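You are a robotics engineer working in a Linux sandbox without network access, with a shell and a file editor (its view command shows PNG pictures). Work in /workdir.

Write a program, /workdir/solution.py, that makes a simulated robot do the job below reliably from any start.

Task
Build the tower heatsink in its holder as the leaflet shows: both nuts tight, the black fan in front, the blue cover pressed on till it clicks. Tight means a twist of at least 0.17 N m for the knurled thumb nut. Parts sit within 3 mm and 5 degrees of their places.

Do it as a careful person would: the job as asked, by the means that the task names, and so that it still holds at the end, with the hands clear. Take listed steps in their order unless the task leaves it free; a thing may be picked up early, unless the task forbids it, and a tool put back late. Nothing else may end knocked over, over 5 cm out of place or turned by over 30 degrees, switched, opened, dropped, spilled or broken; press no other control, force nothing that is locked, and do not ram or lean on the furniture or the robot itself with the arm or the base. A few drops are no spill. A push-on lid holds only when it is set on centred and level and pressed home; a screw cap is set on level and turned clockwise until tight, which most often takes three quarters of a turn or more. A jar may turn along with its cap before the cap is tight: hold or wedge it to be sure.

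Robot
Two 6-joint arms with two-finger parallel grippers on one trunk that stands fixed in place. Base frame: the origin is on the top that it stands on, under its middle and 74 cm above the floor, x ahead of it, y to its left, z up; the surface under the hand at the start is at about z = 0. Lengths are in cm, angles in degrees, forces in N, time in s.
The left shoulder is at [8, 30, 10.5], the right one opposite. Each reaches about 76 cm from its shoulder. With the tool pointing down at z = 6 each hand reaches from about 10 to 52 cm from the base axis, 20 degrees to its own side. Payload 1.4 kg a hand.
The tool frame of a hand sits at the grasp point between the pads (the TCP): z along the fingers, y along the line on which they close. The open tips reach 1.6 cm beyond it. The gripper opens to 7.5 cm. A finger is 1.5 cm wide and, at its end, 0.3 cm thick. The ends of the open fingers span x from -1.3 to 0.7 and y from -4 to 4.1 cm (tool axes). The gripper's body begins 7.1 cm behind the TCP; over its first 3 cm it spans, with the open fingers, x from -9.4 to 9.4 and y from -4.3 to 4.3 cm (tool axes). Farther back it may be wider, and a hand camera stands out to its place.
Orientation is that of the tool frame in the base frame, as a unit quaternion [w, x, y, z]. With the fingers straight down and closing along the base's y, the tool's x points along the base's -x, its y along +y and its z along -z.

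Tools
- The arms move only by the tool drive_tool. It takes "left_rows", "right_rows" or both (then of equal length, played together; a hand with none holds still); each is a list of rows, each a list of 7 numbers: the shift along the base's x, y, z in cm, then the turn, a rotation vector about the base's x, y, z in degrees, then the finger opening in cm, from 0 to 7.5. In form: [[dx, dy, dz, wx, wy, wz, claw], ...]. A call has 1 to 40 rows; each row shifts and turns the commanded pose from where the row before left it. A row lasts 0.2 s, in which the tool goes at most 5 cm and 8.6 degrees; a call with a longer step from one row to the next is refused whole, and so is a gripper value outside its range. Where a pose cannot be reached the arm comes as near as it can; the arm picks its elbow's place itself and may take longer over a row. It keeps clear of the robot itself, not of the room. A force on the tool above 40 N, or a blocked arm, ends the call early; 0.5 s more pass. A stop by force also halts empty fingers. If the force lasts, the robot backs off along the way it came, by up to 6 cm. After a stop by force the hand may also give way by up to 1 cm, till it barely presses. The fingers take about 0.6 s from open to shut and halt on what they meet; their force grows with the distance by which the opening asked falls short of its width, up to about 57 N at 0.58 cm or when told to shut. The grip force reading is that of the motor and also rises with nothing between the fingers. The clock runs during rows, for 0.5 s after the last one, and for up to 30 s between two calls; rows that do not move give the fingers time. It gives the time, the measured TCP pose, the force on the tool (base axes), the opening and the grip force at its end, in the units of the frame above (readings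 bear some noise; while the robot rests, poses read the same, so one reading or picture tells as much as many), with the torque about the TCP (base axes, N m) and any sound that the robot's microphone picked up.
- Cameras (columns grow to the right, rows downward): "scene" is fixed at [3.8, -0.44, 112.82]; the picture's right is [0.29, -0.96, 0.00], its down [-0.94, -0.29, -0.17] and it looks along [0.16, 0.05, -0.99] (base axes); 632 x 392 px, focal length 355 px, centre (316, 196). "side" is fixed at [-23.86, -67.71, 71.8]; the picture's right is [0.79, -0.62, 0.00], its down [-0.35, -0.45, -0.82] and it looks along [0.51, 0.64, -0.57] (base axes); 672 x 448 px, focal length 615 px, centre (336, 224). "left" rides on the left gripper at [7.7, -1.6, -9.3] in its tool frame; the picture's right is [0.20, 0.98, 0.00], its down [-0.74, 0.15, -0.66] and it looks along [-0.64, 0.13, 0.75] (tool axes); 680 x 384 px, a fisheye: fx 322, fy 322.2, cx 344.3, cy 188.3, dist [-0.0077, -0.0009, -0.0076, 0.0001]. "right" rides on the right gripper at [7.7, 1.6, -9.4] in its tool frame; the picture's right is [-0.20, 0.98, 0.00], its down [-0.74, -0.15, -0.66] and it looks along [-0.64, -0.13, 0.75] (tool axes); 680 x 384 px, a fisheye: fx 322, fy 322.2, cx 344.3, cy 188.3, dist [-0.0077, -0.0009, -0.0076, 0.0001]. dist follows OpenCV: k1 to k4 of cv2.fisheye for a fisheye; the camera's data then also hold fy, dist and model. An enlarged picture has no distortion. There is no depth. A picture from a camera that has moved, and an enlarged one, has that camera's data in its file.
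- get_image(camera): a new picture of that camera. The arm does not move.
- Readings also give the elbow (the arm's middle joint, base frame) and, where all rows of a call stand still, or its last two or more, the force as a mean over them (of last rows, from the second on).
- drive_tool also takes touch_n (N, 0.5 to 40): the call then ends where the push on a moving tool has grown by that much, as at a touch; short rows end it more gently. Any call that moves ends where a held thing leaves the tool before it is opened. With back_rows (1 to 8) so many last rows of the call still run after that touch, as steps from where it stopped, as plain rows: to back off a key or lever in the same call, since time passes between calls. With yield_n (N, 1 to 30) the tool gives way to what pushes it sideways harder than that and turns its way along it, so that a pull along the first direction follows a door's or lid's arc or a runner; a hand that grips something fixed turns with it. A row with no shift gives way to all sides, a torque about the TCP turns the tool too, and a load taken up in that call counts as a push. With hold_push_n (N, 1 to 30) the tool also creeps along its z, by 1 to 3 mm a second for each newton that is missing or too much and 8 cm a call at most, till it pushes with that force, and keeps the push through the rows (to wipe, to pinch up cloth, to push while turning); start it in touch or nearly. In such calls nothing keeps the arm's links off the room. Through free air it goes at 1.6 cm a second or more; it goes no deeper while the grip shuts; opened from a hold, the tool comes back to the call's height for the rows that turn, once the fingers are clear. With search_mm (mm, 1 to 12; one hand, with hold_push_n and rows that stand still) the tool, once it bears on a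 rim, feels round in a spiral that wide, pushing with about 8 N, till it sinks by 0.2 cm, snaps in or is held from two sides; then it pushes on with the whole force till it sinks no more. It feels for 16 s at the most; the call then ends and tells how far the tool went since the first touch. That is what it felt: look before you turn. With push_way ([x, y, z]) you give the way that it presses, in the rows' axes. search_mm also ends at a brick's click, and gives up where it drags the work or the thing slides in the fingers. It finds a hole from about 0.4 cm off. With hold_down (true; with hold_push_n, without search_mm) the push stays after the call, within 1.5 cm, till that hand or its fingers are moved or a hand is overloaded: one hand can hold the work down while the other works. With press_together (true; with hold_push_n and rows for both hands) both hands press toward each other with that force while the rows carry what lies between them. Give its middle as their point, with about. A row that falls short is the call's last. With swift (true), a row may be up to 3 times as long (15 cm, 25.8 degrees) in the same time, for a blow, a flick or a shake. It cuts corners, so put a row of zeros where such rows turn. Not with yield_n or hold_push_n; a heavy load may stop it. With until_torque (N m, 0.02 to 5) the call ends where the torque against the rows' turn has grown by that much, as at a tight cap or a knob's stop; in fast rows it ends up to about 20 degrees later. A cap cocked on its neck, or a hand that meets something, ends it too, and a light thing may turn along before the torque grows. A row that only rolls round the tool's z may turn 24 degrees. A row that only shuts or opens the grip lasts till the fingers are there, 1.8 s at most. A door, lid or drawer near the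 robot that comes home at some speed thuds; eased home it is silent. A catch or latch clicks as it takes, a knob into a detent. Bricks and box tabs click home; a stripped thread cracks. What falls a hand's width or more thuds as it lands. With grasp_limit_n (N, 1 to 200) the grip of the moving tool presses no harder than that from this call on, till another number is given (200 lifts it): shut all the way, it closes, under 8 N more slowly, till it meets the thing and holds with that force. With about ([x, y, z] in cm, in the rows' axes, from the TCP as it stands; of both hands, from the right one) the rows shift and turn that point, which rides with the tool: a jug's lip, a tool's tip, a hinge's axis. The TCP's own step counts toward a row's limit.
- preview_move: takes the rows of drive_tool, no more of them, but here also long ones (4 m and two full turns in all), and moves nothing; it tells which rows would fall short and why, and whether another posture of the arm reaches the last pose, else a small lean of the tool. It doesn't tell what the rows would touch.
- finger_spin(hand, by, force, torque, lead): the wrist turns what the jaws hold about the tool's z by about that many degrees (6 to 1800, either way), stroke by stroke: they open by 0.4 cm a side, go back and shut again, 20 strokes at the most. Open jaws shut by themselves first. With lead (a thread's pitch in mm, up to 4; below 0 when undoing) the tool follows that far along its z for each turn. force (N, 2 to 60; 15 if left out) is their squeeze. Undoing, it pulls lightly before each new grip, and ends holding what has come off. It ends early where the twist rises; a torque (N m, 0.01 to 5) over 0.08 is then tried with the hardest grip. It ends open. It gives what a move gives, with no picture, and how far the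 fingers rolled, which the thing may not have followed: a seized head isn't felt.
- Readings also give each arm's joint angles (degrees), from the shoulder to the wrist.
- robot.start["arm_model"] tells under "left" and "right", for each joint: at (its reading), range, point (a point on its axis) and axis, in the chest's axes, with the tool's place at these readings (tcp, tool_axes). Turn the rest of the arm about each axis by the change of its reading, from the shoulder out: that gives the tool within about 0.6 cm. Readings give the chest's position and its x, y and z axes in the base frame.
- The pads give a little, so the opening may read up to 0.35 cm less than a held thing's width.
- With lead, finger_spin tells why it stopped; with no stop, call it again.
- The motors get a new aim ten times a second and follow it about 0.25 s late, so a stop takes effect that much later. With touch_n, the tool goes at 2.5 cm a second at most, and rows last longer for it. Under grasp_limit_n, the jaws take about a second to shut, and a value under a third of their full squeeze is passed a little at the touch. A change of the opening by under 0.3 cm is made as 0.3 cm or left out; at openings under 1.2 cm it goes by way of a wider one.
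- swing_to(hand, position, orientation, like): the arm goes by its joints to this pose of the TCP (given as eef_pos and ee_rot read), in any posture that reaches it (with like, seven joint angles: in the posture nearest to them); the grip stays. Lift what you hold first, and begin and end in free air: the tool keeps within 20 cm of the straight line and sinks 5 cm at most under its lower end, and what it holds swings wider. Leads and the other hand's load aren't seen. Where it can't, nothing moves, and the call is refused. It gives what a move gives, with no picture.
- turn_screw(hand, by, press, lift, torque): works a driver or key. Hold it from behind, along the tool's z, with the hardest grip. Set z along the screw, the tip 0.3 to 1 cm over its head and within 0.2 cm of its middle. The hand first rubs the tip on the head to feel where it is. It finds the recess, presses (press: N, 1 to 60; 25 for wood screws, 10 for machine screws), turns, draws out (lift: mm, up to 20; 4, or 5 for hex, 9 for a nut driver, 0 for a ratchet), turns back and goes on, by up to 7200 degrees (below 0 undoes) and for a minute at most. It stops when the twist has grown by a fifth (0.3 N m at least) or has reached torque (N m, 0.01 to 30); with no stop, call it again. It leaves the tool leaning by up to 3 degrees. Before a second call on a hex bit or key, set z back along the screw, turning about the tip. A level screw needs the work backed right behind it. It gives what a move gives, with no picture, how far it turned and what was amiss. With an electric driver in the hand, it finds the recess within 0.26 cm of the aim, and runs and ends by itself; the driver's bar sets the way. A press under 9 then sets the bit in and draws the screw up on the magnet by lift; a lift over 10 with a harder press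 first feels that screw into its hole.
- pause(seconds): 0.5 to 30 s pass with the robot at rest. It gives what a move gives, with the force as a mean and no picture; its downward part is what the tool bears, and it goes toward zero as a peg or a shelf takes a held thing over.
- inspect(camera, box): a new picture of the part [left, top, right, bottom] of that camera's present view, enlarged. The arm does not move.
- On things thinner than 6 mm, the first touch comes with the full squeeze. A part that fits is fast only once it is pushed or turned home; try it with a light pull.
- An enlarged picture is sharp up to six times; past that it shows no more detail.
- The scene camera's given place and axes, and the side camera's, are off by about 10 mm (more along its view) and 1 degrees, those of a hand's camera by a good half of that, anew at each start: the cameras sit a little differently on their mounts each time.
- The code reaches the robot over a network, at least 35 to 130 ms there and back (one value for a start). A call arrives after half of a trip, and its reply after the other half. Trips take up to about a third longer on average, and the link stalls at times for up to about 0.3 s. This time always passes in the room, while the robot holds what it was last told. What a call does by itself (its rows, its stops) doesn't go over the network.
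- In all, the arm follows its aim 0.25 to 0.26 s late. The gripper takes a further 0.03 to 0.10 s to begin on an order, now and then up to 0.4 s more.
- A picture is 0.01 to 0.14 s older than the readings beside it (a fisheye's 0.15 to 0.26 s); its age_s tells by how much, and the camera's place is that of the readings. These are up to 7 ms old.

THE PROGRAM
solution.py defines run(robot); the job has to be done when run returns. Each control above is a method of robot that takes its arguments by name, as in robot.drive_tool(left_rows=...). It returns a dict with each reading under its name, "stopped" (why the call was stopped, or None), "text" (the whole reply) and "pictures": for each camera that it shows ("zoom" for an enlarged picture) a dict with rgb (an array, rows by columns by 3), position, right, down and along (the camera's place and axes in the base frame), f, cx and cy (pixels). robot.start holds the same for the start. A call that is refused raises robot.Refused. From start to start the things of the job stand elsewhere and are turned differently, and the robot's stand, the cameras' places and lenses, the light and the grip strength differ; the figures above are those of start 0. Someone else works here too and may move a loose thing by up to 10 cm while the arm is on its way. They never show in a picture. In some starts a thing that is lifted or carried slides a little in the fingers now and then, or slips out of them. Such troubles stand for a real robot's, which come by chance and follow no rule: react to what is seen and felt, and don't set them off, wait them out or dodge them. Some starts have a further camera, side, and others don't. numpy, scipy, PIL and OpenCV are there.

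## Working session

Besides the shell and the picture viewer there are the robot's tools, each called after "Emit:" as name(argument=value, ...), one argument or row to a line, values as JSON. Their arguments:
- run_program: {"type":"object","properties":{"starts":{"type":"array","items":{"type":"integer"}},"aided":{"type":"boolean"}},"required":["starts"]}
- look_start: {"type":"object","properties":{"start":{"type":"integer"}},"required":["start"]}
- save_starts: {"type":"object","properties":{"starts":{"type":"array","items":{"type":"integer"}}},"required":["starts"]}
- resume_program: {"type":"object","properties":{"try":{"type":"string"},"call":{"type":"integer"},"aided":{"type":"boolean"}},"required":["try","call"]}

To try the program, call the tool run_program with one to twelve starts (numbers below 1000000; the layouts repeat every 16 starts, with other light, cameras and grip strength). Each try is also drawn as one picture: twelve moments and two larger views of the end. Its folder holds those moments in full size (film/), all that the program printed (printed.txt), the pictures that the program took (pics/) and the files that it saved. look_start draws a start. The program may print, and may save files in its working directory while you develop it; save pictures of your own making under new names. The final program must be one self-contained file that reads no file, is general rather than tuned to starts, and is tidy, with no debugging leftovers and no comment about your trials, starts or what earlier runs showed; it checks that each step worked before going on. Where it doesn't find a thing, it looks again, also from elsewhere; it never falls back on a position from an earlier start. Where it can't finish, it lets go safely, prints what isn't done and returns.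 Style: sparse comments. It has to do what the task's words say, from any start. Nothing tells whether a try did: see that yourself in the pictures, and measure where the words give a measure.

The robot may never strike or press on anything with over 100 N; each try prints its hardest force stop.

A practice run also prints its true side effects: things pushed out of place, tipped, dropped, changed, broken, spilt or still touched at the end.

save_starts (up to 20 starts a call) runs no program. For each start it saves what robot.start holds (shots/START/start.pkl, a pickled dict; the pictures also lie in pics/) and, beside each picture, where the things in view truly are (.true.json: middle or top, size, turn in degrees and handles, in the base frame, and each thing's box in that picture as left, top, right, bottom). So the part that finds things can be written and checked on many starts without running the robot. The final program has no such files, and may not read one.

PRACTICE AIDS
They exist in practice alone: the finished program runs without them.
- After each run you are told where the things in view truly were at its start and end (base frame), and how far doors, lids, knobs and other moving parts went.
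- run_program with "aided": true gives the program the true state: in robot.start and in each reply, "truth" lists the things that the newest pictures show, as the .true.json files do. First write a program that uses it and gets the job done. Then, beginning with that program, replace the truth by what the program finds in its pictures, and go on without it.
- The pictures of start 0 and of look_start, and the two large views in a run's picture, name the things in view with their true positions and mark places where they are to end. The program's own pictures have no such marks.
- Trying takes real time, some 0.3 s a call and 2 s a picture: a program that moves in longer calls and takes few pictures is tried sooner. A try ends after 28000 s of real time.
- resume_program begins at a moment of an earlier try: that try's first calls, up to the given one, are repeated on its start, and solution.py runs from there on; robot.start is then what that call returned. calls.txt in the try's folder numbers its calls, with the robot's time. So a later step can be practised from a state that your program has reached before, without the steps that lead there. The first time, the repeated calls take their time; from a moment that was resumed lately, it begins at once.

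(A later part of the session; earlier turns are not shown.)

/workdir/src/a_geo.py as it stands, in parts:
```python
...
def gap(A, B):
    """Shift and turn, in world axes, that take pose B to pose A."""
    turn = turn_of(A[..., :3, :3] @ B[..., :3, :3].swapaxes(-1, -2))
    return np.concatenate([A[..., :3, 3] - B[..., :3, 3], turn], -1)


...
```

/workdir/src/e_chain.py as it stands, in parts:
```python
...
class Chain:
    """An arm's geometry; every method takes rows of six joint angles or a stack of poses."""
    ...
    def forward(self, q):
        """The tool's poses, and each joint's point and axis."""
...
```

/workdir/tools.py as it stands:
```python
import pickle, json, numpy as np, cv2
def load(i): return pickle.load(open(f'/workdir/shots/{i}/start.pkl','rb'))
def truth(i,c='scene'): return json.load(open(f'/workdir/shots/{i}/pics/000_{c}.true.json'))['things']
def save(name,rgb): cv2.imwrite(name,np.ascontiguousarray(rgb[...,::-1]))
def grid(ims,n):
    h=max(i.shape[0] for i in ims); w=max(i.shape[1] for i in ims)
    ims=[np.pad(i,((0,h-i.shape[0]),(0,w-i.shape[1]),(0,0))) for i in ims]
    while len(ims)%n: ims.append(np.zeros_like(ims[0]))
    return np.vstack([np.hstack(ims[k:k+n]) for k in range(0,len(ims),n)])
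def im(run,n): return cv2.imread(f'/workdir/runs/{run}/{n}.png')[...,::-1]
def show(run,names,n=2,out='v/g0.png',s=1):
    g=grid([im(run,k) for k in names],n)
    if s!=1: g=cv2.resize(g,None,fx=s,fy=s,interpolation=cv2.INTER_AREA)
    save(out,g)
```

```bash
cd /workdir && cat src/g_find.py src/h_bench.py dev/base.py dev/draw.py dev/t.py vt.py d1.py
```

```text
# ---------------------------------------------------------------- finding things

# Colours as (log red/green, log blue/green).
HUES = dict(grey=(-0.03, 0), yellow=(0, -0.5), brown=(0.24, -0.35), copper=(0.5, -0.45), blue=(-0.5, 0.6))


def lattice(x, y, z, n=5):
    return np.array(list(itertools.product(*(np.linspace(*span, n) if np.ndim(span) else [span] for span in (x, y, z)))))


class Kind:
    """How a thing looks: its shape, its colour, points that show this colour, and the turn after which it repeats."""

    def __init__(self, shape, colour, patch, period, count=1, least=0.5):
        self.shape, self.colour, self.patch, self.period, self.count = SHAPES[shape], colour, patch, period, count
        self.least = least
        self.yaws = np.arange(0, period, 8) if period > 0 else np.arange(period, 1 - period, 3)
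        low, high = self.shape.low - [0.5, 0.5, 0], self.shape.high + [0.5, 0.5, 0]
        ring = lattice((low[0], high[0]), (low[1], high[1]), (0, patch[:, 2].max()), 7)
        ring = ring[((ring == low) | (ring == high))[:, :2].any(1)]
        self.ring = ring[self.shape.distance(ring, 9) < 1.5]


FAN_BODY = lattice((-1.5, 0.4), (-3.5, 3.5), (0.5, 7.5), 4)
KINDS = {
    "holder": Kind("holder", "yellow", lattice((-5.5, 7), (-6.5, 6.5), PLATE, 7), -12),
    "leaflet": Kind("leaflet", "white", lattice(0, (-20, 20), (1, 18), 8) @ [X, Y, (0.5, 0, 1)], -6, least=0.35),
    "carton": Kind("carton", "gold", lattice((-16, 16), (-8, 8), 9, 7), -3, 2, least=0.15),
    "rack": Kind("rack", "black", lattice((-5.6, 5.6), (-4.7, 4.7), PLATE, 7), -12, least=0.42),
    "cover": Kind("cover", "blue", lattice((-2, 2), (-3.2, 3.2), 1.4), 180),
    "base": Kind("base", "copper", lattice((-2.3, 2.3), (-1.4, 1.4), 1.0), 180),
    "nut": Kind("nut", "gold", lattice((-0.6, 0.6), (-0.6, 0.6), NUT_H, 4), 1, 2),
    "pack": Kind("pack", "grey", lattice((-2.2, 2.2), (-3.6, 3.6), PACK_H, 6), 180, 4),
    "bar": Kind("bar", "grey", lattice((-4.8, 4.8), (-1, 1), 0.9, 6), 180),
    "black fan": Kind("fan", "black", FAN_BODY, 360, least=0.42),
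    "white fan": Kind("fan", "white", FAN_BODY, 360),
}


def chroma(rgb):
    logs = np.log(cv2.GaussianBlur(rgb.astype(np.float32), (0, 0), 1) + 10)
    return logs[..., ::2] - logs[..., 1:2]


def table_hue(view):
    values = view.sample(chroma(view.rgb), view.project(lattice((10, 45), (-35, 35), 0, 60)))
    counts, a, b = np.histogram2d(*values.T, 30, [(-2, 1), (-2, 1)])
    i, j = np.unravel_index(counts.argmax(), counts.shape)
    return np.median(values[norm(values - (a[i], b[j])) < 0.25], 0)


def paint(view, colour, table):
    """For each pixel, whether it has the colour."""
    if not view.paints:
        nearest = norm(chroma(view.rgb)[:, :, None] - np.float32([table, *HUES.values()])).argmin(2)
        maps = {name: nearest == k for k, name in enumerate(("table", *HUES))}
        green = view.rgb[..., 1]
        level = np.median(green[maps["table"]]) if maps["table"].mean() > 0.03 else 130
        maps["black"] = (maps["grey"] | (green < 0.22 * level)) & (green < 0.55 * level)
        maps["white"] = maps["grey"] & (green > 0.6 * level)
        maps["copper"] |= maps["brown"]
        maps["gold"] = maps["yellow"] | maps["copper"]
        view.paints = {name: (m & view.rgb.any(2)).astype(np.float32) for name, m in maps.items()}
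    return view.paints[colour]


def from_above(views, low, high, grain=0.11):
    """Joins views from one camera into one that looks straight down on a part of the table."""
    eye = views[0].camera.T[:3, 3]
    x, y = np.meshgrid(*(np.arange(b - grain / 2, a, -grain) for a, b in zip(low, high)), indexing="ij")
    rgb, best = np.zeros(x.shape + (3,), np.float32), np.zeros(x.shape)
    for view in views:
        u = view.project(np.dstack([x, y, 0 * x]))
        inside, colours = view.inside(u, 1), view.sample(view.rgb, u).astype(np.float32)
        shared = inside & (best > 0)
        if shared.sum() > 500:
            colours *= np.median((rgb[shared] + 1) / (colours[shared] + 1), 0)
        merit = inside * (np.minimum(u, view.size - u).min(-1) + 1) * view.f[0] ** 4
        rgb[merit > best] = colours[merit > best]
        best = np.maximum(best, merit)
    cy, cx = (np.array(high) - eye[:2]) / grain
    return View(dict(rgb=np.clip(rgb, 0, 255).astype(np.uint8), position=eye, right=-Y, down=-X, along=-Z,
                     f=eye[2] / grain, cx=cx, cy=cy))


def showing(view, P, others):
    """Which of these points the view shows."""
    eye, seen = view.camera.T[:3, 3], view.inside(view.project(P))
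    for shape, T in [(b.shape, b.T) for b in others] + [(s, view.camera.T @ T) for s, T in view.screens]:
        seen &= ~shape.hides(carry(inv(T), eye), carry(inv(T), P))
    return seen


def likeness(view, kind, T, shifts, table, blur=1, others=()):
    """How well colour and edges match a thing at pose T, for each shift."""
    body, colours = Body(kind.shape, T), paint(view, kind.colour, table)
    trace = Trace(view, body, others)
    patch, ring = carry(T, kind.patch), carry(T, kind.ring)
    eye = carry(inv(T), view.camera.T[:3, 3])
    ring = ring[showing(view, ring, others) & ~kind.shape.hides(eye, eye + 1.5 * (kind.ring - eye), 0.15)]
    patch = patch[showing(view, patch, others)]
    if min(len(trace.P), len(patch), len(ring)) < 6:
        return np.zeros(len(shifts)), np.zeros(len(shifts))
    inner, outer = (view.sample(colours, view.project(P + shifts[:, None])).mean(1) for P in (patch, ring))
    some = slice(None, None, len(trace.P) // 120 + 1)
    c = view.contrast(view.project(trace.world[some] + shifts[:, None]), trace.normal[some], blur)
    return inner - outer, (c ** 2 / (c ** 2 + 20 ** 2)) @ trace.weight[some] / trace.weight[some].sum()


def disc(radius, step):
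    span = np.arange(-(radius // step), radius // step + 1) * step
    return np.array([(a, b, 0) for a in span for b in span if a * a + b * b <= radius ** 2])


def hunt(view, kind, T, radius, table, yaws=None, others=()):
    """Bodies that stand within radius of T and match the picture, with their scores; the best first."""
    pixels = view.pixels(T[:3, 3])
    step = max(2.5 / pixels, radius / 11)
    shifts, blur = disc(radius, step), int(np.clip(0.5 * step * pixels, 1, 6))
    yaws = kind.yaws if yaws is None else np.array(yaws)
    scores = np.array([sum(likeness(view, kind, T @ flat(0, 0, 0, yaw), shifts, table, blur, others)) for yaw in yaws])
    found, best = [], scores.max()
    while len(found) < 4 and scores.max() > max(0.5, best - 0.25):
        k, i = np.unravel_index(scores.argmax(), scores.shape)
        scores[np.ix_(abs(wrap(yaws - yaws[k], max(kind.period, 180))) < 20, norm(shifts - shifts[i]) < 1 + step)] = 0
        found.append(Body(kind.shape, pose(shifts[i]) @ T @ flat(0, 0, 0, yaws[k]), ON_TABLE))
    doubt, view.camera.doubt = view.camera.doubt, None
    for body in found:
        fit([view], [body], 1.5 * step + 0.15, others)
        colour = likeness(view, kind, body.T, np.zeros((1, 3)), table, 1, others)[0][0]
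        body.score = np.sqrt(max(colour, 0) * agreement([view], body, others))
    view.camera.doubt = doubt
    return sorted(found, key=lambda b: -b.score)


def search(view, kind, low, high, table, known=(), count=1):
    """The best matches of a kind between two corners of the table, apart from the things already known."""
    middle, size = kind.patch.mean(0), np.sort(np.ptp(kind.patch, axis=0))[1:]
    x, y = np.meshgrid(*(np.arange(a, b, 0.3) for a, b in zip(low, high)), indexing="ij")
    P = np.dstack([x, y, 0 * x + middle[2]])
    colours = view.sample(paint(view, kind.colour, table), view.project(P))
    eye = view.camera.T[:3, 3]
    for body in known:
        rays = eye + 1.3 * (P[colours > 0] - eye)
        colours[colours > 0] *= ~body.shape.hides(carry(inv(body.T), eye), carry(inv(body.T), rays), 0.3)
    core, rim = (cv2.GaussianBlur(colours, (0, 0), k * np.sqrt(size.prod())) for k in (0.85, 2.5))
    heat, found = core - rim, []
    for _ in range(count + 9):
        at = np.unravel_index(heat.argmax(), heat.shape)
        if heat[at] < 0.1 or sum(b.score > kind.least + 0.15 for b in found) >= count:
            break
        heat[np.hypot(x - x[at], y - y[at]) < 0.35 * size.max() + 1.2] = 0
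        T = flat(x[at] - middle[0] * (kind.period < 0), y[at])
        found += hunt(view, kind, T, 0.35 * size.max() + 1.2, table, others=known)[:1]
        found.sort(key=lambda b: -b.score)
        found = [b for k, b in enumerate(found) if not any(overlap(b, c) for c in [*found[:k], *known])]
    return [b for b in found[:count] if b.score > kind.least]


def overlap(a, b):
    return any((p.shape.distance(carry(inv(p.T) @ q.T, 0.8 * q.shape.skin + [0, 0, 0.05]), 1) < 0).any()
               for p, q in ((a, b), (b, a)))

# ---------------------------------------------------------------- the bench and what stands on it

PARKED = np.array([-90, -10, 100, 76, 90, 0.0])
BENCH = (3, -70), (74, 58)
FIXTURES = ("holder", "leaflet", "carton", "rack")
SEEN_FROM_AFAR = spread((0.6, 0.6, 0, 0, 0, 2))


def make_robot_stand():
    s = Shape(2.0)
    s.rod((0, 0, 0), (0, 0, 3.3), 5.3)
    s.rod((0, 0, 3), (0, 0, 8), 3.8)
    s.rod((0, 0, 5), (-16, 0, 58), 2.6)
    for side in SIDES:
        s.box((2.3, 9.5), (side * 20, side * 40), (0, 1.2))
        s.rod((6, side * 30, 0), (6, side * 30, 14), 5.5)
    return s.done()


class Bench:
    """Knows where things are, and finds them again."""

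    def __init__(self, robot):
        self.robot = robot
        self.things, self.built, self.walls = [], [], []
        self.stand = Body(make_robot_stand(), np.eye(4))
        self.arms = self.left, self.right = [Arm(robot, side, self.obstacles) for side in ("left", "right")]
        self.left.other, self.right.other = self.right, self.left
        self.scene_fix, self.table = np.eye(4), None

    def obstacles(self):
        return [*self.things, *self.built, *self.walls, self.stand]

    def named(self, name):
        return [b for b in self.things if b.name == name]

    def add(self, name, body, doubt=SEEN_FROM_AFAR):
        body.name = name
        body.expect(body.T, doubt)
        self.things.append(body)
        return body

    def park(self, arm):
        if norm(arm.q - PARKED) > 10:
            arm.swing(PARKED)

    def overview(self, low=BENCH[0], high=BENCH[1]):
        wide = View(self.robot.get_image(camera="scene")["pictures"]["scene"])
        views = [wide]
        spans = [np.linspace(a, b, 2 * int((b - a) / 45 + 1) + 1)[1::2] for a, b in zip(low, high)]
        for x, y in itertools.product(*spans):
            middle = carry(inv(self.scene_fix), (x, y, 0))
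            half = np.minimum(wide.pixels(middle) * 26 * wide.size / wide.size[1], wide.size / 2)
            u = np.clip(wide.project(middle), half, wide.size - half)
            box = [int(v) for v in (*(u - half), *(u + half))]
            views.append(View(self.robot.inspect(camera="scene", box=box)["pictures"]["zoom"]))
        view = from_above(views, np.subtract(low, 6), np.add(high, 6))
        view.camera.expect(self.scene_fix @ view.told)
        return view

    def survey(self):
        for arm in self.arms:
            arm.line(tool_at(arm.T[:3, 3] + [-1, 0, 8], yaw_of(arm.T @ tool_at((0, 0, 0))), 22), 2)
            folded = np.r_[arm.q[0], PARKED[1:]]
            if arm.follow(np.vstack([arm.between(arm.q, folded, 3.8), arm.between(folded, PARKED, 3.8)])):
                raise Trouble(f"the {arm.side} arm can't get out of the view")
        view = self.overview()
        self.table = table_hue(view)
        for name, kind in KINDS.items():
            for body in search(view, kind, *BENCH, self.table, self.things, kind.count):
                self.add(name, body, ON_TABLE)
        if not self.named("holder"):
            raise Trouble("the holder isn't in sight")
        view.camera.expect(view.told, spread((0.3, 0.3, 2, 0.7, 0.7, 0.1)))
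        fit([view], self.things, 0.5)
        self.scene_fix = view.camera.T @ inv(view.told)
        for body in self.things:
            body.expect(body.T, SEEN_FROM_AFAR)
        (self.holder,) = self.named("holder")
        self.holder.expect(self.holder.T)
        self.things.remove(self.holder)
        self.built.append(self.holder)
        back = flat(self.holder.T[0, 3], 0)
        self.walls = [Body(make_block(*spans), back) for spans in (
            ((-60, 60), (-90, 90), (-9, -0.5)), ((34.5, 60), (-90, 90), (0, 90)), ((19, 60), (-90, 90), (39, 90)))]
        for rack in self.named("rack"):
            for x in (-RACK_PITCH, 0, RACK_PITCH):
                self.add("pipe", Body(SHAPES["pipe"], rack.T @ pose((x, 0, PLATE))))

    def viewpoints(self, arm, target, distance, yaws, pitches):
        """Tool poses from which the arm's camera looks at a point, with their postures and how free these are."""
        bearing = np.degrees(np.arctan2(*(target - arm.chain.points[0])[1::-1]))
        T = np.array([tool_at(target, bearing + yaw, pitch) for yaw in yaws for pitch in pitches])
        T = T @ pose(-arm.mount[:3, 3] - distance * arm.mount[:3, 2])
        q, room = arm.solve(T)
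        free = np.minimum(arm.clearance(q), room / 2)
        return T[free > 2.5], q[free > 2.5]

    def calibrate(self, arm):
        """Teaches an arm its errors from views of the holder."""
        mounted, good, target = arm.fit_mount(), 0, carry(self.holder.T, (0, 0, 1))
        for distance, yaw, pitches in ((32, 0, (15, 25, 5)), (28, 55, (10, 20, 0, 30)), (28, -55, (10, 20, 0, 30)),
                                       (25, 10, (-15, -5, 5)), (32, -25, (35, 25, 15)), (24, 30, (15, 5, 25))):
            T, q = self.viewpoints(arm, target, distance, [yaw], pitches)
            if not len(q):
                continue
            arm.swing(q[0])
            mounted = mounted or arm.fit_mount()
            good += mounted and self.fix(arm, arm.look()) > 0.4
        if good < 3:
            raise Trouble(f"the {arm.side} camera doesn't make out the holder")

    def fix(self, arm, views):
        """Places a hand's camera by the holder and what is built in it; returns the agreement."""
        camera = views[0].camera
        blur = np.sqrt(np.trace((A := lever(self.holder.T[:3, 3] - camera.T[:3, 3])) @ camera.doubt @ A.T * np.diag([1, 1, 1, 0, 0, 0])))
        if blur > 0.45:
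            found = hunt(views[0], KINDS["holder"], self.holder.T, 2 * blur + 1, self.table)
            if not found:
                return 0.0
            camera.T = self.holder.T @ inv(found[0].T) @ camera.T
            fit(views, self.built, 1.0, self.things)
        fit(views, self.built, 0.3, self.things)
        share = agreement(views, self.holder, self.built + self.things)
        if share > 0.3:
            arm.learn(camera)
            self.stand.T = pose([*self.right.errors[9:11], 0])
        return share

import pickle, os, time
np.set_printoptions(precision=2,suppress=True,linewidth=200)
class Spy:
    def __init__(s,r,n=0): s.r=r; s.n=n; s.start=r.start; s.Refused=r.Refused; s.truth={}; s.t=0
    def __getattr__(s,k):
        f=getattr(s.r,k)
        def g(**kw):
            s.n+=1; out=f(**kw); s.t=out.get('t',s.t)
            if out.get('truth'): s.truth=out['truth']
            if k not in('get_image','inspect'):
                h='left' if 'left_rows' in kw or kw.get('hand')=='left' else 'right'; rows=np.array(kw.get(h+'_rows',[[0]*7]))
                extra=[l for l in out['text'].split('\n') if any(w in l.lower() for w in('sound','click','thud','crack','short','search','slid'))]
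                CALLS.write('%d %s t%.0f %s n%d d%s c%.2f %s -> p%s F%s M%s o%.2f g%.0f %s %s\n'%(s.n,k[:5],s.t,h[0],len(rows),rows[:,:6].sum(0),rows[-1,6],{a:b for a,b in kw.items() if 'rows' not in a} or '',np.array(out[h+'_eef_pos']),np.array(out.get(h+'_mean force',out[h+'_wrist_force'])),np.array(out[h+'_ft_torque']),out[h+'_opening'],out[h+'_finger_force'],out['stopped'] or '',extra or '')); CALLS.flush()
            return out
        return g
CALLS=open('moves.txt','w'); LOG=open('log.txt','w'); SPY=[None]; T0=time.time()
def note(*a):
    line=' '.join('%.2f'%x if isinstance(x,(float,np.floating)) else str(x) for x in a)
    LOG.write('%d %s\n'%(SPY[0].n,line)); LOG.flush(); CALLS.write('# '+line+'\n')
def snap(label,views,bodies,others=()):
    os.makedirs('dbg',exist_ok=True)
    ims=[overlay(v,bodies,1,others) for v in views]; h=max(i.shape[0] for i in ims)
    cv2.imwrite('dbg/%04d_%s.jpg'%(SPY[0].n,label),np.hstack([np.pad(i,((0,h-i.shape[0]),(0,0),(0,0))) for i in ims])[...,::-1])
class P(pickle.Pickler):
    def persistent_id(s,o):
        if isinstance(o,Spy): return 'robot'
        for k,v in SHAPES.items():
            if o is v: return k
    def reducer_override(s,o):
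        if isinstance(o,type) and o.__name__ in globals() and globals()[o.__name__] is o and o.__module__==P.__module__: return (eval,('__import__("builtins").G["%s"]'%o.__name__,))
        return NotImplemented
class U(pickle.Unpickler):
    def persistent_load(s,k): return SPY[0] if k=='robot' else SHAPES[k]
import builtins; builtins.G=globals()
def keep(job,label):
    P(open('ck_%s.pkl'%label,'wb')).dump((SPY[0].n,job.robot.start,job)); note('CHECKPOINT',label,'t=%.0f real=%.0f'%(SPY[0].t,time.time()-T0))
def restore(robot,path):
    SPY[0]=Spy(robot); n,start,job=U(open(path,'rb')).load(); SPY[0].n=n; SPY[0].start=start; return job
def overlay(view,bodies,s=1,others=(),crop=None):
    o=cv2.resize(view.rgb,None,fx=s,fy=s,interpolation=cv2.INTER_CUBIC) if s!=1 else view.rgb.copy()
    U=[]
    for b in bodies:
        t=Trace(view,b,[*bodies,*others])
        if len(t.P)<2: continue
        t.search(3); m,w=t.match(1.5); U.append(t.u)
        for u,k in zip(t.u,w):
            cv2.circle(o,tuple(((u*s-.5)*16).astype(int).tolist()),12,(255,0,255) if k>.3 else (255,255,0) if k>.1 else (0,0,255),-1,cv2.LINE_AA,4)
    if crop and U:
        u=U[-1]*s; lo=np.maximum(u.min(0)-crop,0).astype(int); hi=(u.max(0)+crop).astype(int); o=o[lo[1]:hi[1],lo[0]:hi[0]]
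    return o
def fitsize(o,n):
    k=n/max(o.shape[:2]); return cv2.resize(o,None,fx=k,fy=k,interpolation=cv2.INTER_AREA if k<1 else cv2.INTER_CUBIC)
def run(robot):
    b=restore(robot,'/workdir/runs/009_start3/ck_cal.pkl'); robot=SPY[0]
    a=b.right; T=b.holder.T@tool_at((4.2,0,12),0,10); a.go(T); rs=np.random.RandomState(0); L=[]
    q=a.q.copy(); 
    def step(dq,n=1,wait=True):
        nonlocal q
        Ts=a.chain.forward(np.linspace(q,q+dq,n+1))[0]; q=q+dq; a.drive(gap(Ts[1:],Ts[:-1])); q1=a.q.copy(); r1=a.read.copy(); j=a.reply['right_joint angles']
        if wait: a.take_in(robot.pause(seconds=1.0))
        L.append((q.copy(),q1,a.q.copy(),r1,a.read.copy(),a.force.copy()))
    for s in [1]*10+[-1]*14+[1]*10: step(np.full(6,.1*s))
    for k in range(20): step(rs.randn(6)*.3)
    for k in range(10): step(np.zeros(6))
    pickle.dump(L,open('L.pkl','wb'))
import glob,sys,time
from tools import *
for f in sorted(glob.glob('/workdir/src/[a-y]_*.py')): exec(compile(open(f).read(),f,'exec'))
np.set_printoptions(precision=2,suppress=True,linewidth=200)
exec(open('/workdir/dev/draw.py').read())
class Fake:
    def __init__(s,st): s.start=load(st)
from vt import *
def L(st): return pickle.load(open(f'runs/008_start{st}/log.pkl','rb'))
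def ortho(views,z,res=0.1,x=(0,72),y=(-56,42)):
    gx,gy=np.meshgrid(np.arange(x[1],x[0],-res),np.arange(y[1],y[0],-res),indexing='ij'); P=np.dstack([gx,gy,np.full_like(gx,z)])
    out=np.zeros(P.shape,np.uint8); best=np.zeros(gx.shape)
    for v in views:
        u=v.project(P); w=np.minimum(u,v.size-u).min(-1)*v.f[0]; m=w>best; out[m]=v.sample(v.rgb,u)[m]; best[m]=w[m]
    return out
if __name__=='__main__':
    ims=[]
    for st in map(int,sys.argv[1:]):
        l=L(st); ims.append(ortho([View(l['scene'])]+[View(p) for p in l['tiles']],1,.125))
    save('v/a.png',grid(ims,2))
```

View /workdir/start0/pics/000_side.png

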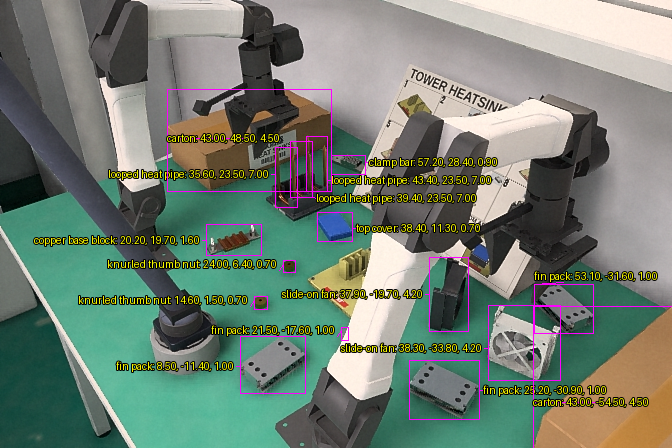

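```bash
cd /workdir && cat > d6.py <<'E'
import pickle,numpy as np
np.set_printoptions(precision=2,suppress=True,linewidth=200)
L=pickle.load(open('runs/010_start3/L.pkl','rb'))
q0=L[0][0]
for i,(q,q1,q2,r1,r2,f) in enumerate(L):
    print(i,q-q0,'|',q2-q0,'|',q2-q1, f)
print(q0)
E
python3 d6.py
```

```text
0 [0. 0. 0. 0. 0. 0.] | [-0.16 -0.02 -0.15 -0.09 -0.26 -0.14] | [-0.    0.   -0.03  0.02 -0.   -0.  ] [0.2  0.14 0.16]
1 [0.1 0.1 0.1 0.1 0.1 0.1] | [ 0.02 -0.12  0.13 -0.15 -0.04 -0.09] | [ 0.01 -0.03  0.06 -0.04  0.    0.01] [0.64 0.16 0.47]
2 [0.2 0.2 0.2 0.2 0.2 0.2] | [ 0.11 -0.1   0.56 -0.18  0.   -0.1 ] | [-0.02  0.09 -0.11  0.12 -0.06 -0.01] [1.68 0.69 0.84]
3 [0.3 0.3 0.3 0.3 0.3 0.3] | [ 0.23 -0.07  0.5  -0.1   0.1  -0.21] | [0. 0. 0. 0. 0. 0.] [-0.28 -0.52  0.17]
4 [0.4 0.4 0.4 0.4 0.4 0.4] | [ 0.35 -0.01  0.76 -0.02  0.34  0.27] | [ 0.01 -0.05  0.13 -0.07  0.    0.01] [0.71 0.6  0.52]
5 [0.5 0.5 0.5 0.5 0.5 0.5] | [ 0.37  0.71 -0.22  0.77  0.31  0.21] | [-0.01  0.02 -0.06  0.04  0.01  0.1 ] [-1.86 -1.1  -0.7 ]
6 [0.6 0.6 0.6 0.6 0.6 0.6] | [0.5  0.4  1.   0.35 0.46 0.36] | [-0.06 -0.06  0.24 -0.08 -0.06 -0.05] [1.92 0.81 0.59]
7 [0.7 0.7 0.7 0.7 0.7 0.7] | [0.52 0.22 1.5  0.05 0.29 0.15] | [ 0.01 -0.02  0.03 -0.01  0.    0.01] [1.91 0.99 0.39]
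8 [0.8 0.8 0.8 0.8 0.8 0.8] | [0.69 0.4  1.13 0.45 0.64 0.66] | [0. 0. 0. 0. 0. 0.] [-1.66 -1.07 -0.78]
9 [0.9 0.9 0.9 0.9 0.9 0.9] | [0.79 0.47 1.52 0.46 0.78 0.67] | [0. 0. 0. 0. 0. 0.] [0.81 0.26 0.64]
10 [0.8 0.8 0.8 0.8 0.8 0.8] | [0.67 0.55 0.96 0.53 0.73 0.64] | [ 0.07  0.01 -0.02  0.01  0.   -0.05] [-0.79 -0.56 -0.37]
11 [0.7 0.7 0.7 0.7 0.7 0.7] | [0.7  0.63 0.8  0.5  0.79 0.66] | [-0.04  0.04 -0.13  0.03 -0.1  -0.03] [-0.76 -0.25 -0.75]
12 [0.6 0.6 0.6 0.6 0.6 0.6] | [0.54 0.66 0.29 0.62 0.85 0.59] | [-0.02 -0.13  0.31 -0.18 -0.   -0.02] [ 0.06  0.23 -0.18]
13 [0.5 0.5 0.5 0.5 0.5 0.5] | [0.29 0.54 0.32 0.53 0.53 0.58] | [-0.01 -0.02  0.05 -0.03 -0.   -0.01] [1.08 0.56 0.72]
14 [0.4 0.4 0.4 0.4 0.4 0.4] | [0.26 0.36 0.17 0.37 0.63 0.28] | [ 0.01  0.02 -0.08  0.06  0.    0.01] [ 0.3  -0.01 -0.17]
15 [0.3 0.3 0.3 0.3 0.3 0.3] | [ 0.19  0.35 -0.15  0.38  0.54  0.31] | [-0.01  0.02 -0.04  0.01 -0.   -0.01] [-1.45 -0.65 -0.71]
16 [0.2 0.2 0.2 0.2 0.2 0.2] | [0.04 0.34 0.03 0.24 0.36 0.17] | [ 0.   -0.    0.03 -0.02  0.    0.  ] [1.45 1.14 0.41]
17 [0.1 0.1 0.1 0.1 0.1 0.1] | [ 0.   -0.09  0.38 -0.16  0.47 -0.02] | [-0.01 -0.01  0.02 -0.01 -0.   -0.01] [1.95 1.26 0.74]
18 [0. 0. 0. 0. 0. 0.] | [-0.15 -0.17  0.23 -0.25  0.35 -0.18] | [-0.05 -0.07  0.09 -0.08 -0.11 -0.05] [-0.98 -0.2  -0.49]
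19 [-0.1 -0.1 -0.1 -0.1 -0.1 -0.1] | [-0.29 -0.15  0.04 -0.2   0.13 -0.2 ] | [-0.04  0.   -0.05 -0.01 -0.11 -0.04] [-0.35 -0.02 -0.53]
20 [-0.2 -0.2 -0.2 -0.2 -0.2 -0.2] | [-0.28 -0.47  0.31 -0.61  0.26 -0.11] | [ 0.01 -0.03  0.06 -0.04  0.    0.01] [1.56 1.12 0.34]
21 [-0.3 -0.3 -0.3 -0.3 -0.3 -0.3] | [-0.49 -0.55  0.03 -0.54 -0.03 -0.42] | [-0.09 -0.13  0.16 -0.15 -0.23 -0.19] [1.57 1.14 0.5 ]
22 [-0.4 -0.4 -0.4 -0.4 -0.4 -0.4] | [-0.51 -0.27 -0.9  -0.15 -0.03 -0.46] | [-0.01  0.02 -0.04  0.01 -0.   -0.01] [-1.43 -0.54 -0.8 ]
23 [-0.5 -0.5 -0.5 -0.5 -0.5 -0.5] | [-0.65 -0.38 -1.02 -0.39 -0.19 -0.5 ] | [-0.01  0.03 -0.07  0.04 -0.   -0.01] [-1.59 -0.89 -1.03]
24 [-0.4 -0.4 -0.4 -0.4 -0.4 -0.4] | [-0.64 -0.44 -0.71 -0.49 -0.14 -0.48] | [ 0.   -0.    0.03 -0.03  0.    0.  ] [0.86 0.82 0.54]
25 [-0.3 -0.3 -0.3 -0.3 -0.3 -0.3] | [-0.68 -0.48 -0.33 -0.53 -0.3  -0.49] | [ 0.02 -0.09  0.14 -0.15  0.06  0.01] [-1.72 -0.83 -0.72]
26 [-0.2 -0.2 -0.2 -0.2 -0.2 -0.2] | [-0.38 -0.41 -0.13 -0.46 -0.18 -0.41] | [-0.01  0.04  0.06  0.02 -0.06  0.01] [-0.15 -0.09 -0.14]
27 [-0.1 -0.1 -0.1 -0.1 -0.1 -0.1] | [-0.29 -0.49  0.2  -0.55 -0.13 -0.43] | [ 0.06 -0.06  0.1  -0.03  0.   -0.06] [0.23 0.03 0.15]
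28 [0. 0. 0. 0. 0. 0.] | [-0.21  0.03 -0.52  0.17 -0.14 -0.43] | [ 0.01  0.01  0.01 -0.02  0.    0.01] [-1.36 -1.   -0.49]
29 [0.1 0.1 0.1 0.1 0.1 0.1] | [-0.14 -0.09  0.02  0.01 -0.13 -0.35] | [ 0.01 -0.02  0.04 -0.01  0.    0.01] [0.9  0.34 0.68]
30 [0.2 0.2 0.2 0.2 0.2 0.2] | [-0.    0.14  0.02  0.18  0.1   0.02] | [-0.05  0.03  0.06 -0.   -0.06 -0.04] [0.85 0.3  0.53]
31 [0.3 0.3 0.3 0.3 0.3 0.3] | [ 0.24  0.06  0.51 -0.01  0.26 -0.08] | [ 0.01 -0.03  0.06 -0.04  0.    0.01] [0.82 0.36 0.48]
32 [0.4 0.4 0.4 0.4 0.4 0.4] | [ 0.34  0.01  0.86 -0.1   0.42  0.02] | [ 0.02 -0.01  0.04 -0.03  0.    0.02] [1.4  0.61 0.61]
33 [0.5 0.5 0.5 0.5 0.5 0.5] | [0.43 0.24 0.64 0.12 0.57 0.11] | [ 0.02  0.03 -0.07  0.04  0.    0.02] [-1.79 -1.17 -0.75]
34 [1.03 0.62 0.79 1.17 1.06 0.21] | [0.82 0.62 0.44 0.75 0.82 0.08] | [0. 0. 0. 0. 0. 0.] [-0.8  -0.59 -0.24]
35 [1.31 0.57 0.76 1.3  1.1  0.64] | [1.14 0.53 0.76 0.8  0.83 0.18] | [-0.    0.   -0.03  0.02 -0.   -0.  ] [ 0.14 -0.34 -0.41]
36 [1.54 0.61 0.9  1.4  1.55 0.58] | [1.4  0.68 0.48 1.23 1.35 0.21] | [ 0.01  0.01 -0.02  0.01  0.    0.01] [-1.76 -1.13 -0.74]
37 [1.64 0.35 0.13 1.59 1.81 0.36] | [ 1.35  0.59 -0.2   1.58  1.31  0.13] | [-0.    0.   -0.03  0.02 -0.   -0.  ] [-0.52 -0.34 -0.8 ]
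38 [ 2.32 -0.08  0.14  1.54  2.27  0.8 ] | [ 2.11 -0.15  0.18  1.33  2.05  0.56] | [ 0.   -0.    0.03 -0.02  0.    0.  ] [1.53 0.83 0.56]
39 [ 2.36  0.03 -0.12  0.94  2.17  0.85] | [ 2.26 -0.27  0.27  0.45  2.07  0.53] | [ 0.01 -0.02  0.03 -0.01  0.    0.01] [1.57 0.76 0.48]
40 [ 2.73  0.39 -0.24  0.85  1.85  0.42] | [ 2.61 -0.21  0.37  0.39  2.03  0.42] | [ 0.01 -0.02  0.03 -0.01  0.    0.01] [0.72 0.19 0.53]
41 [ 2.22  0.98 -0.39  0.72  1.48  0.65] | [ 2.27  0.75 -0.31  0.61  1.98  0.59] | [-0.01  0.02 -0.03  0.01 -0.   -0.01] [-1.46 -0.45 -0.34]
42 [ 1.74  0.91 -0.66  0.84  1.32  0.3 ] | [ 1.73  0.75 -0.4   0.54  1.72  0.28] | [-0.01  0.02 -0.04  0.01 -0.   -0.01] [0.77 0.8  0.01]
43 [ 1.73  1.04 -0.64  0.93  1.13  0.19] | [ 1.66  0.73 -0.43  0.41  1.66  0.21] | [-0.02 -0.18  0.25 -0.23 -0.05 -0.03] [-1.73 -0.77 -0.81]
44 [ 1.53  0.93 -0.88  0.41  1.19  0.07] | [ 1.36  1.02 -1.05  0.4   1.55  0.01] | [-0.03 -0.13  0.43 -0.27  0.08 -0.26] [1.02 0.77 0.56]
45 [ 1.04  1.07 -1.16  0.42  1.4   0.11] | [ 0.97  1.18 -1.33  0.52  1.61 -0.15] | [ 0.01  0.   -0.   -0.01 -0.01 -0.11] [-0.51 -0.41 -0.54]
46 [ 1.38  0.7  -1.04  0.22  1.14 -0.06] | [ 1.19  0.95 -1.18  0.2   1.33 -0.17] | [ 0.04  0.17 -0.24  0.23  0.05  0.04] [2.13 1.07 0.84]
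47 [ 1.29  0.72 -1.39  0.49  1.28 -0.53] | [ 1.08  0.73 -1.16  0.17  1.41 -0.42] | [-0.01 -0.    0.    0.01  0.01  0.11] [ 0.92  0.66 -0.04]
48 [ 1.73  1.29 -1.03  0.43  0.96 -0.21] | [ 1.52  0.87 -0.75 -0.05  1.27 -0.53] | [ 0.01 -0.03  0.06 -0.04  0.    0.01] [-0.07 -0.27  0.42]
49 [ 1.61  1.66 -0.97  0.73  1.07  0.  ] | [ 1.35  1.49 -1.06  0.43  1.24 -0.29] | [ 0.03  0.04 -0.09  0.06  0.01  0.14] [-1.87 -1.41 -0.98]
50 [ 1.61  2.19 -0.93  0.85  1.63 -0.4 ] | [ 1.4   2.27 -1.44  0.97  1.51 -0.31] | [-0.02  0.11 -0.12  0.11 -0.06 -0.01] [-0.14  0.06  0.38]
51 [ 1.23  2.48 -1.28  1.43  1.51 -0.63] | [ 1.14  2.33 -1.31  1.15  1.51 -0.54] | [-0.01  0.02 -0.04  0.01 -0.   -0.01] [-1.82 -0.56 -0.88]
52 [ 1.81  2.93 -0.72  1.7   1.25 -0.05] | [ 1.61  2.83 -1.09  1.45  1.4  -0.34] | [ 0.03 -0.01  0.01 -0.01 -0.   -0.09] [-0.05 -0.2   0.47]
53 [ 1.73  3.17 -0.44  1.66  1.44  0.22] | [ 1.55  2.96 -0.67  1.49  1.49 -0.01] | [ 0.01 -0.03  0.06 -0.04  0.    0.01] [ 0.19 -0.12  0.33]
54 [ 1.73  3.17 -0.44  1.66  1.44  0.22] | [ 1.55  2.96 -0.65  1.47  1.49 -0.01] | [ 0.   -0.    0.03 -0.02  0.    0.  ] [-0.32 -0.29  0.41]
55 [ 1.73  3.17 -0.44  1.66  1.44  0.22] | [ 1.56  2.93 -0.58  1.43  1.49 -0.  ] | [ 0.   -0.    0.03 -0.02  0.    0.  ] [-0.1  -0.12  0.41]
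56 [ 1.73  3.17 -0.44  1.66  1.44  0.22] | [ 1.56  2.93 -0.56  1.41  1.49 -0.  ] | [ 0.   -0.    0.03 -0.02  0.    0.  ] [-0.27 -0.15  0.07]
57 [ 1.73  3.17 -0.44  1.66  1.44  0.22] | [ 1.56  2.93 -0.53  1.38  1.49 -0.  ] | [ 0.   -0.    0.03 -0.02  0.    0.  ] [-0.35 -0.29  0.31]
58 [ 1.73  3.17 -0.44  1.66  1.44  0.22] | [ 1.55  2.96 -0.55  1.47  1.43 -0.01] | [-0.02  0.05 -0.05  0.1  -0.06 -0.01] [-0.41 -0.45  0.13]
59 [ 1.73  3.17 -0.44  1.66  1.44  0.22] | [ 1.53  2.94 -0.52  1.46  1.43 -0.02] | [-0.01 -0.01  0.02 -0.01 -0.   -0.01] [-0.34 -0.27  0.08]
60 [ 1.73  3.17 -0.44  1.66  1.44  0.22] | [ 1.53  2.94 -0.5   1.44  1.43 -0.02] | [ 0.   -0.    0.03 -0.02  0.    0.  ] [-0.18 -0.33  0.15]
61 [ 1.73  3.17 -0.44  1.66  1.44  0.22] | [ 1.53  2.94 -0.5   1.44  1.43 -0.02] | [0. 0. 0. 0. 0. 0.] [-0.17  0.01 -0.11]
62 [ 1.73  3.17 -0.44  1.66  1.44  0.22] | [ 1.53  2.94 -0.47  1.41  1.43 -0.02] | [ 0.   -0.    0.03 -0.02  0.    0.  ] [-0.2  -0.42 -0.03]
63 [ 1.73  3.17 -0.44  1.66  1.44  0.22] | [ 1.53  2.94 -0.47  1.41  1.43 -0.02] | [0. 0. 0. 0. 0. 0.] [-0.4  -0.14  0.14]
[29.08 29.78 66.65 74.52 96.73 27.96]
```

```bash
cd /workdir && cat > d6.py <<'E'
from vt import *
L=pickle.load(open('runs/010_start3/L.pkl','rb'))
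ch=Chain(load(3),'right')
E=[]
for i,(q,q1,q2,r1,r2,f) in enumerate(L):
    T=ch.forward(q)[0][0]
    e=gap(r2,T); E.append(e)
    if i%2==0 or i>52: print(i,gap(r1,T),e, f)
E=np.array(E); print(E.mean(0),E.std(0))
E
python3 d6.py; grep -n "drive" runs/010_start3/moves.txt | head -12
```

```text
0 [ 0.1   0.    0.07  0.33 -0.1   0.02] [ 0.1   0.    0.08  0.33 -0.1   0.02] [0.2  0.14 0.16]
2 [ 0.03 -0.02  0.05  0.27 -0.29  0.23] [ 0.02 -0.02  0.04  0.27 -0.17  0.23] [1.68 0.69 0.84]
4 [ 0.06 -0.01  0.13  0.26 -0.37  0.09] [ 0.04 -0.01  0.11  0.26 -0.37  0.09] [0.71 0.6  0.52]
6 [ 0.01 -0.01  0.02  0.11 -0.09  0.16] [-0.03 -0.06 -0.04  0.11  0.03  0.16] [1.92 0.81 0.59]
8 [ 0.03 -0.03  0.12  0.33 -0.28  0.04] [ 0.03 -0.03  0.12  0.33 -0.28  0.04] [-1.66 -1.07 -0.78]
10 [ 0.1  -0.09  0.1   0.22 -0.28 -0.08] [ 0.08 -0.05  0.1   0.21 -0.28  0.04] [-0.79 -0.56 -0.37]
12 [ 0.18 -0.01  0.14 -0.1  -0.32 -0.08] [ 0.15 -0.04  0.09 -0.1  -0.32 -0.08] [ 0.06  0.23 -0.18]
14 [ 0.17 -0.12  0.11 -0.08 -0.37 -0.05] [ 0.17 -0.11  0.13 -0.08 -0.37 -0.05] [ 0.3  -0.01 -0.17]
16 [ 0.12 -0.12 -0.01 -0.15 -0.07 -0.16] [ 0.12 -0.12 -0.02 -0.15 -0.07 -0.16] [1.45 1.14 0.41]
18 [ 0.12 -0.18  0.   -0.36 -0.33 -0.04] [ 0.12 -0.19  0.01 -0.24 -0.33 -0.03] [-0.98 -0.2  -0.49]
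20 [ 0.08 -0.17 -0.03 -0.3  -0.37 -0.25] [ 0.07 -0.17 -0.04 -0.3  -0.37 -0.25] [1.56 1.12 0.34]
22 [ 0.15 -0.13  0.13 -0.27 -0.28 -0.12] [ 0.16 -0.13  0.13 -0.27 -0.28 -0.12] [-1.43 -0.54 -0.8 ]
24 [ 0.25 -0.15  0.17 -0.03 -0.51 -0.2 ] [ 0.25 -0.15  0.16 -0.03 -0.51 -0.2 ] [0.86 0.82 0.54]
26 [ 0.16 -0.09  0.16  0.13 -0.48  0.03] [ 0.13 -0.09  0.11  0.13 -0.36  0.03] [-0.15 -0.09 -0.14]
28 [ 0.16 -0.08  0.22  0.19 -0.21  0.24] [ 0.16 -0.07  0.21  0.19 -0.21  0.24] [-1.36 -1.   -0.49]
30 [ 0.13 -0.05  0.17  0.18 -0.29 -0.01] [ 0.12 -0.08  0.12  0.18 -0.18 -0.01] [0.85 0.3  0.53]
32 [ 0.06 -0.07  0.07  0.12 -0.36  0.31] [ 0.05 -0.06  0.06  0.12 -0.36  0.31] [1.4  0.61 0.61]
34 [ 0.31  0.08  0.15  0.57 -0.55 -0.06] [ 0.31  0.08  0.15  0.57 -0.55 -0.06] [-0.8  -0.59 -0.24]
36 [ 0.22  0.04  0.13  0.37 -0.31  0.25] [ 0.22  0.05  0.13  0.37 -0.31  0.25] [-1.76 -1.13 -0.74]
38 [ 0.1  -0.05  0.03  0.27 -0.07  0.05] [ 0.1  -0.05  0.02  0.27 -0.07  0.05] [1.53 0.83 0.56]
40 [ 0.04 -0.15  0.13  0.09 -0.47 -0.15] [ 0.03 -0.15  0.13  0.09 -0.47 -0.15] [0.72 0.19 0.53]
42 [ 0.07 -0.09 -0.   -0.24 -0.37 -0.05] [ 0.08 -0.09 -0.   -0.24 -0.37 -0.05] [0.77 0.8  0.01]
44 [ 0.19 -0.08  0.12 -0.14 -0.26 -0.37] [ 0.17 -0.16  0.02 -0.27 -0.26 -0.16] [1.02 0.77 0.56]
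46 [ 0.16 -0.15 -0.09 -0.11 -0.13 -0.1 ] [ 0.15 -0.14 -0.1  -0.23 -0.01 -0.11] [2.13 1.07 0.84]
48 [ 0.21 -0.19  0.17 -0.01 -0.68  0.05] [ 0.2  -0.19  0.16 -0.01 -0.68  0.05] [-0.07 -0.27  0.42]
50 [ 0.18 -0.02  0.19  0.29 -0.33 -0.29] [ 0.18 -0.02  0.17  0.29 -0.21 -0.29] [-0.14  0.06  0.38]
52 [ 0.32 -0.06  0.21  0.21 -0.67 -0.05] [ 0.31 -0.05  0.21  0.2  -0.67  0.06] [-0.05 -0.2   0.47]
53 [ 0.22 -0.05  0.24  0.23 -0.53  0.05] [ 0.21 -0.05  0.23  0.23 -0.53  0.05] [ 0.19 -0.12  0.33]
54 [ 0.21 -0.05  0.23  0.23 -0.53  0.05] [ 0.21 -0.05  0.22  0.23 -0.53  0.05] [-0.32 -0.29  0.41]
55 [ 0.2  -0.05  0.22  0.23 -0.53  0.05] [ 0.2  -0.05  0.21  0.23 -0.53  0.05] [-0.1  -0.12  0.41]
56 [ 0.2  -0.05  0.21  0.23 -0.53  0.05] [ 0.2  -0.05  0.2   0.23 -0.53  0.05] [-0.27 -0.15  0.07]
57 [ 0.2  -0.05  0.2   0.23 -0.53  0.05] [ 0.2  -0.05  0.19  0.23 -0.53  0.05] [-0.35 -0.29  0.31]
58 [ 0.19 -0.05  0.19  0.23 -0.53  0.05] [ 0.17 -0.06  0.18  0.23 -0.41  0.04] [-0.41 -0.45  0.13]
59 [ 0.17 -0.06  0.18  0.23 -0.41  0.04] [ 0.17 -0.07  0.18  0.23 -0.41  0.04] [-0.34 -0.27  0.08]
60 [ 0.17 -0.07  0.18  0.23 -0.41  0.04] [ 0.17 -0.07  0.17  0.23 -0.41  0.04] [-0.18 -0.33  0.15]
61 [ 0.17 -0.07  0.17  0.23 -0.41  0.04] [ 0.17 -0.07  0.17  0.23 -0.41  0.04] [-0.17  0.01 -0.11]
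62 [ 0.17 -0.07  0.17  0.23 -0.41  0.04] [ 0.17 -0.07  0.16  0.23 -0.41  0.04] [-0.2  -0.42 -0.03]
63 [ 0.17 -0.07  0.16  0.23 -0.41  0.04] [ 0.17 -0.07  0.16  0.23 -0.41  0.04] [-0.4  -0.14  0.14]
[ 0.13 -0.07  0.1   0.11 -0.32  0.03] [0.07 0.06 0.08 0.22 0.18 0.17]
1:42 drive t95 r n22 d[35.06 43.08 -5.76  1.52  2.1  91.57] c7.50  -> p[ 40.99 -10.38  12.46] F[-2.2 -1.6 -0.8] M[ 0.    0.02 -0.03] o7.50 g0  
2:43 drive t96 r n1 d[ 0.16  0.05 -0.2  -0.61 -0.16 -0.31] c7.50  -> p[ 41.27 -10.19  12.28] F[-1.5 -1.1 -0.4] M[0.01 0.01 0.  ] o7.50 g0  
3:44 drive t97 r n1 d[-0.12 -0.14 -0.02  0.06 -0.15 -0.13] c7.50  -> p[ 41.09 -10.34  12.08] F[2.5 2.1 0.9] M[-0.01  0.   -0.03] o7.50 g0  
4:45 drive t97 r n1 d[ 0.06  0.01  0.18  0.06 -0.38 -0.13] c7.50  -> p[ 41.09 -10.42  12.27] F[1.3 1.  0.7] M[ 0.02 -0.04  0.  ] o7.50 g0  
5:46 drive t98 r n1 d[-0.09  0.01 -0.11 -0.21  0.21 -0.01] c7.50  -> p[ 41.1  -10.41  12.23] F[0.4 0.4 0.5] M[-0.01  0.    0.01] o7.50 g0  
7:48 drive t101 r n1 d[-0.09  0.01 -0.11 -0.21  0.21 -0.01] c7.50  -> p[ 41.01 -10.39  12.19] F[0.4 0.6 0.3] M[0.   0.01 0.02] o7.50 g0  
9:50 drive t103 r n1 d[-0.09  0.01 -0.11 -0.21  0.21 -0.01] c7.50  -> p[ 40.86 -10.42  11.99] F[ 1.5  1.1 -0.1] M[ 0.05 -0.01  0.02] o7.50 g0  
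11:52 drive t106 r n1 d[-0.09  0.   -0.11 -0.21  0.21 -0.01] c7.50  -> p[ 40.81 -10.39  11.99] F[-0.5  0.3 -0.4] M[ 0.01 -0.01  0.01] o7.50 g0  
13:54 drive t108 r n1 d[-0.09  0.   -0.11 -0.22  0.21 -0.01] c7.50  -> p[ 40.71 -10.4   11.85] F[1.2 1.9 0.3] M[ 0.02 -0.01 -0.01] o7.50 g0  
15:56 drive t110 r n1 d[-0.09  0.   -0.11 -0.22  0.21 -0.01] c7.50  -> p[ 40.71 -10.36  11.78] F[-1.6 -0.9 -0.7] M[ 0.01 -0.02  0.04] o7.50 g0  
17:58 drive t113 r n1 d[-0.09  0.   -0.11 -0.22  0.21 -0.01] c7.50  -> p[ 40.49 -10.4   11.53] F[3.2 1.4 1.7] M[-0.01  0.    0.03] o7.50 g0  
19:60 drive t115 r n1 d[-0.09  0.   -0.11 -0.22  0.21 -0.01] c7.50  -> p[ 40.37 -10.45  11.37] F[2.3 1.9 1.4] M[ 0.    0.03 -0.03] o7.50 g0  
```

```bash
cd /workdir && cat tools.py | head -30; python3 - <<'E'
from d1 import *
l=L(3); print(l.keys())
p=load(3)['pictures']['right']; print({k:v for k,v in p.items() if k!='rgb'})
for k in l:
    if 'truth' in k: print(str(l[k])[:1800])
E
cat runs/010_start3/printed.txt | head; ls runs/010_start3
```

```text
import pickle, json, numpy as np, cv2
def load(i): return pickle.load(open(f'/workdir/shots/{i}/start.pkl','rb'))
def truth(i,c='scene'): return json.load(open(f'/workdir/shots/{i}/pics/000_{c}.true.json'))['things']
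def save(name,rgb): cv2.imwrite(name,np.ascontiguousarray(rgb[...,::-1]))
def grid(ims,n):
    h=max(i.shape[0] for i in ims); w=max(i.shape[1] for i in ims)
    ims=[np.pad(i,((0,h-i.shape[0]),(0,w-i.shape[1]),(0,0))) for i in ims]
    while len(ims)%n: ims.append(np.zeros_like(ims[0]))
    return np.vstack([np.hstack(ims[k:k+n]) for k in range(0,len(ims),n)])
def im(run,n): return cv2.imread(f'/workdir/runs/{run}/{n}.png')[...,::-1]
def show(run,names,n=2,out='v/g0.png',s=1):
    g=grid([im(run,k) for k in names],n)
    if s!=1: g=cv2.resize(g,None,fx=s,fy=s,interpolation=cv2.INTER_AREA)
    save(out,g)
dict_keys(['start', 'left', 'right', 'scene', 'truth', 'tiles'])
{'position': array([ 32.08, -28.16,  22.42]), 'right': array([0.21, 0.98, 0.01]), 'down': array([ 0.73, -0.16,  0.66]), 'along': array([ 0.65, -0.13, -0.75]), 'f': 322.0, 'cx': 344.3, 'cy': 188.3, 'fy': 322.2, 'dist': array([-0.01, -0.  , -0.01,  0.  ]), 'model': 'fisheye', 'age_s': 0.207}
[{'name': 'copper base block', 'centre': [28.2, 19.4, 1.6], 'size': [3.6, 10.4, 3.1], 'yaw': 58.0, 'tilt': 0, 'foot_top_z': [0.0, 3.1]}, {'name': 'looped heat pipe', 'centre': [40.6, 18.5, 7.0], 'size': [6.8, 0.8, 12.5], 'yaw': -90.0, 'tilt': 1, 'foot_top_z': [0.7, 13.2]}, {'name': 'looped heat pipe', 'centre': [44.4, 18.5, 7.0], 'size': [6.8, 0.8, 12.5], 'yaw': -90.0, 'tilt': 1, 'foot_top_z': [0.7, 13.2]}, {'name': 'looped heat pipe', 'centre': [48.4, 18.5, 7.0], 'size': [6.8, 0.8, 12.5], 'yaw': -90.0, 'tilt': 1, 'foot_top_z': [0.7, 13.2]}, {'name': 'clamp bar', 'centre': [60.1, 26.3, 0.9], 'size': [2.8, 10.6, 1.8], 'yaw': -110.0, 'tilt': 0, 'foot_top_z': [0.0, 1.8]}, {'name': 'fin pack', 'centre': [18.6, -14.3, 1.0], 'size': [8.4, 5.2, 2.0], 'yaw': 95.0, 'tilt': 0, 'foot_top_z': [0.0, 2.0]}, {'name': 'fin pack', 'centre':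 [23.1, -40.1, 1.0], 'size': [8.4, 5.2, 2.0], 'yaw': -98.0, 'tilt': 0, 'foot_top_z': [0.0, 2.0]}, {'name': 'fin pack', 'centre': [16.2, -1.3, 1.0], 'size': [8.4, 5.2, 2.0], 'yaw': -49.0, 'tilt': 0, 'foot_top_z': [0.0, 2.0]}, {'name': 'fin pack', 'centre': [36.5, -43.7, 1.0], 'size': [8.4, 5.2, 2.0], 'yaw': -40.0, 'tilt': 0, 'foot_top_z': [0.0, 2.0]}, {'name': 'slide-on fan', 'centre': [35.1, -26.2, 4.2], 'size': [9.0, 3.7, 8.3], 'yaw': -116.0, 'tilt': 0, 'foot_top_z': [0.0, 8.3]}, {'name': 'slide-on fan', 'centre': [44.8, -31.8, 4.2], 'size': [9.0, 3.7, 8.3], 'yaw': -128.0, 'tilt': 0, 'foot_top_z': [0.0, 8.3]}, {'name': 'knurled thumb nut', 'centre': [25.6, -1.1, 0.7], 'size': [2.2, 2.2, 1.3], 'yaw': -63.0, 'tilt': 0, 'foot_top_z': [0.0, 1.3]}, {'name': 'knurled thumb nut', 'centre': [33.5, 6.2, 0.7], 'size': [2.2, 2.2, 1.3], 'yaw': -114.0, 'tilt': 0, 'foot_top_z': [0.0, 1.3]}, {'name': 'top cover', 'centre': [45.5, 1.7, 0.7], 'size': [7.2, 4.8, 1.4],
L.pkl
calls.txt
film
film.png
log.txt
moves.txt
printed.txt
solution.py
```

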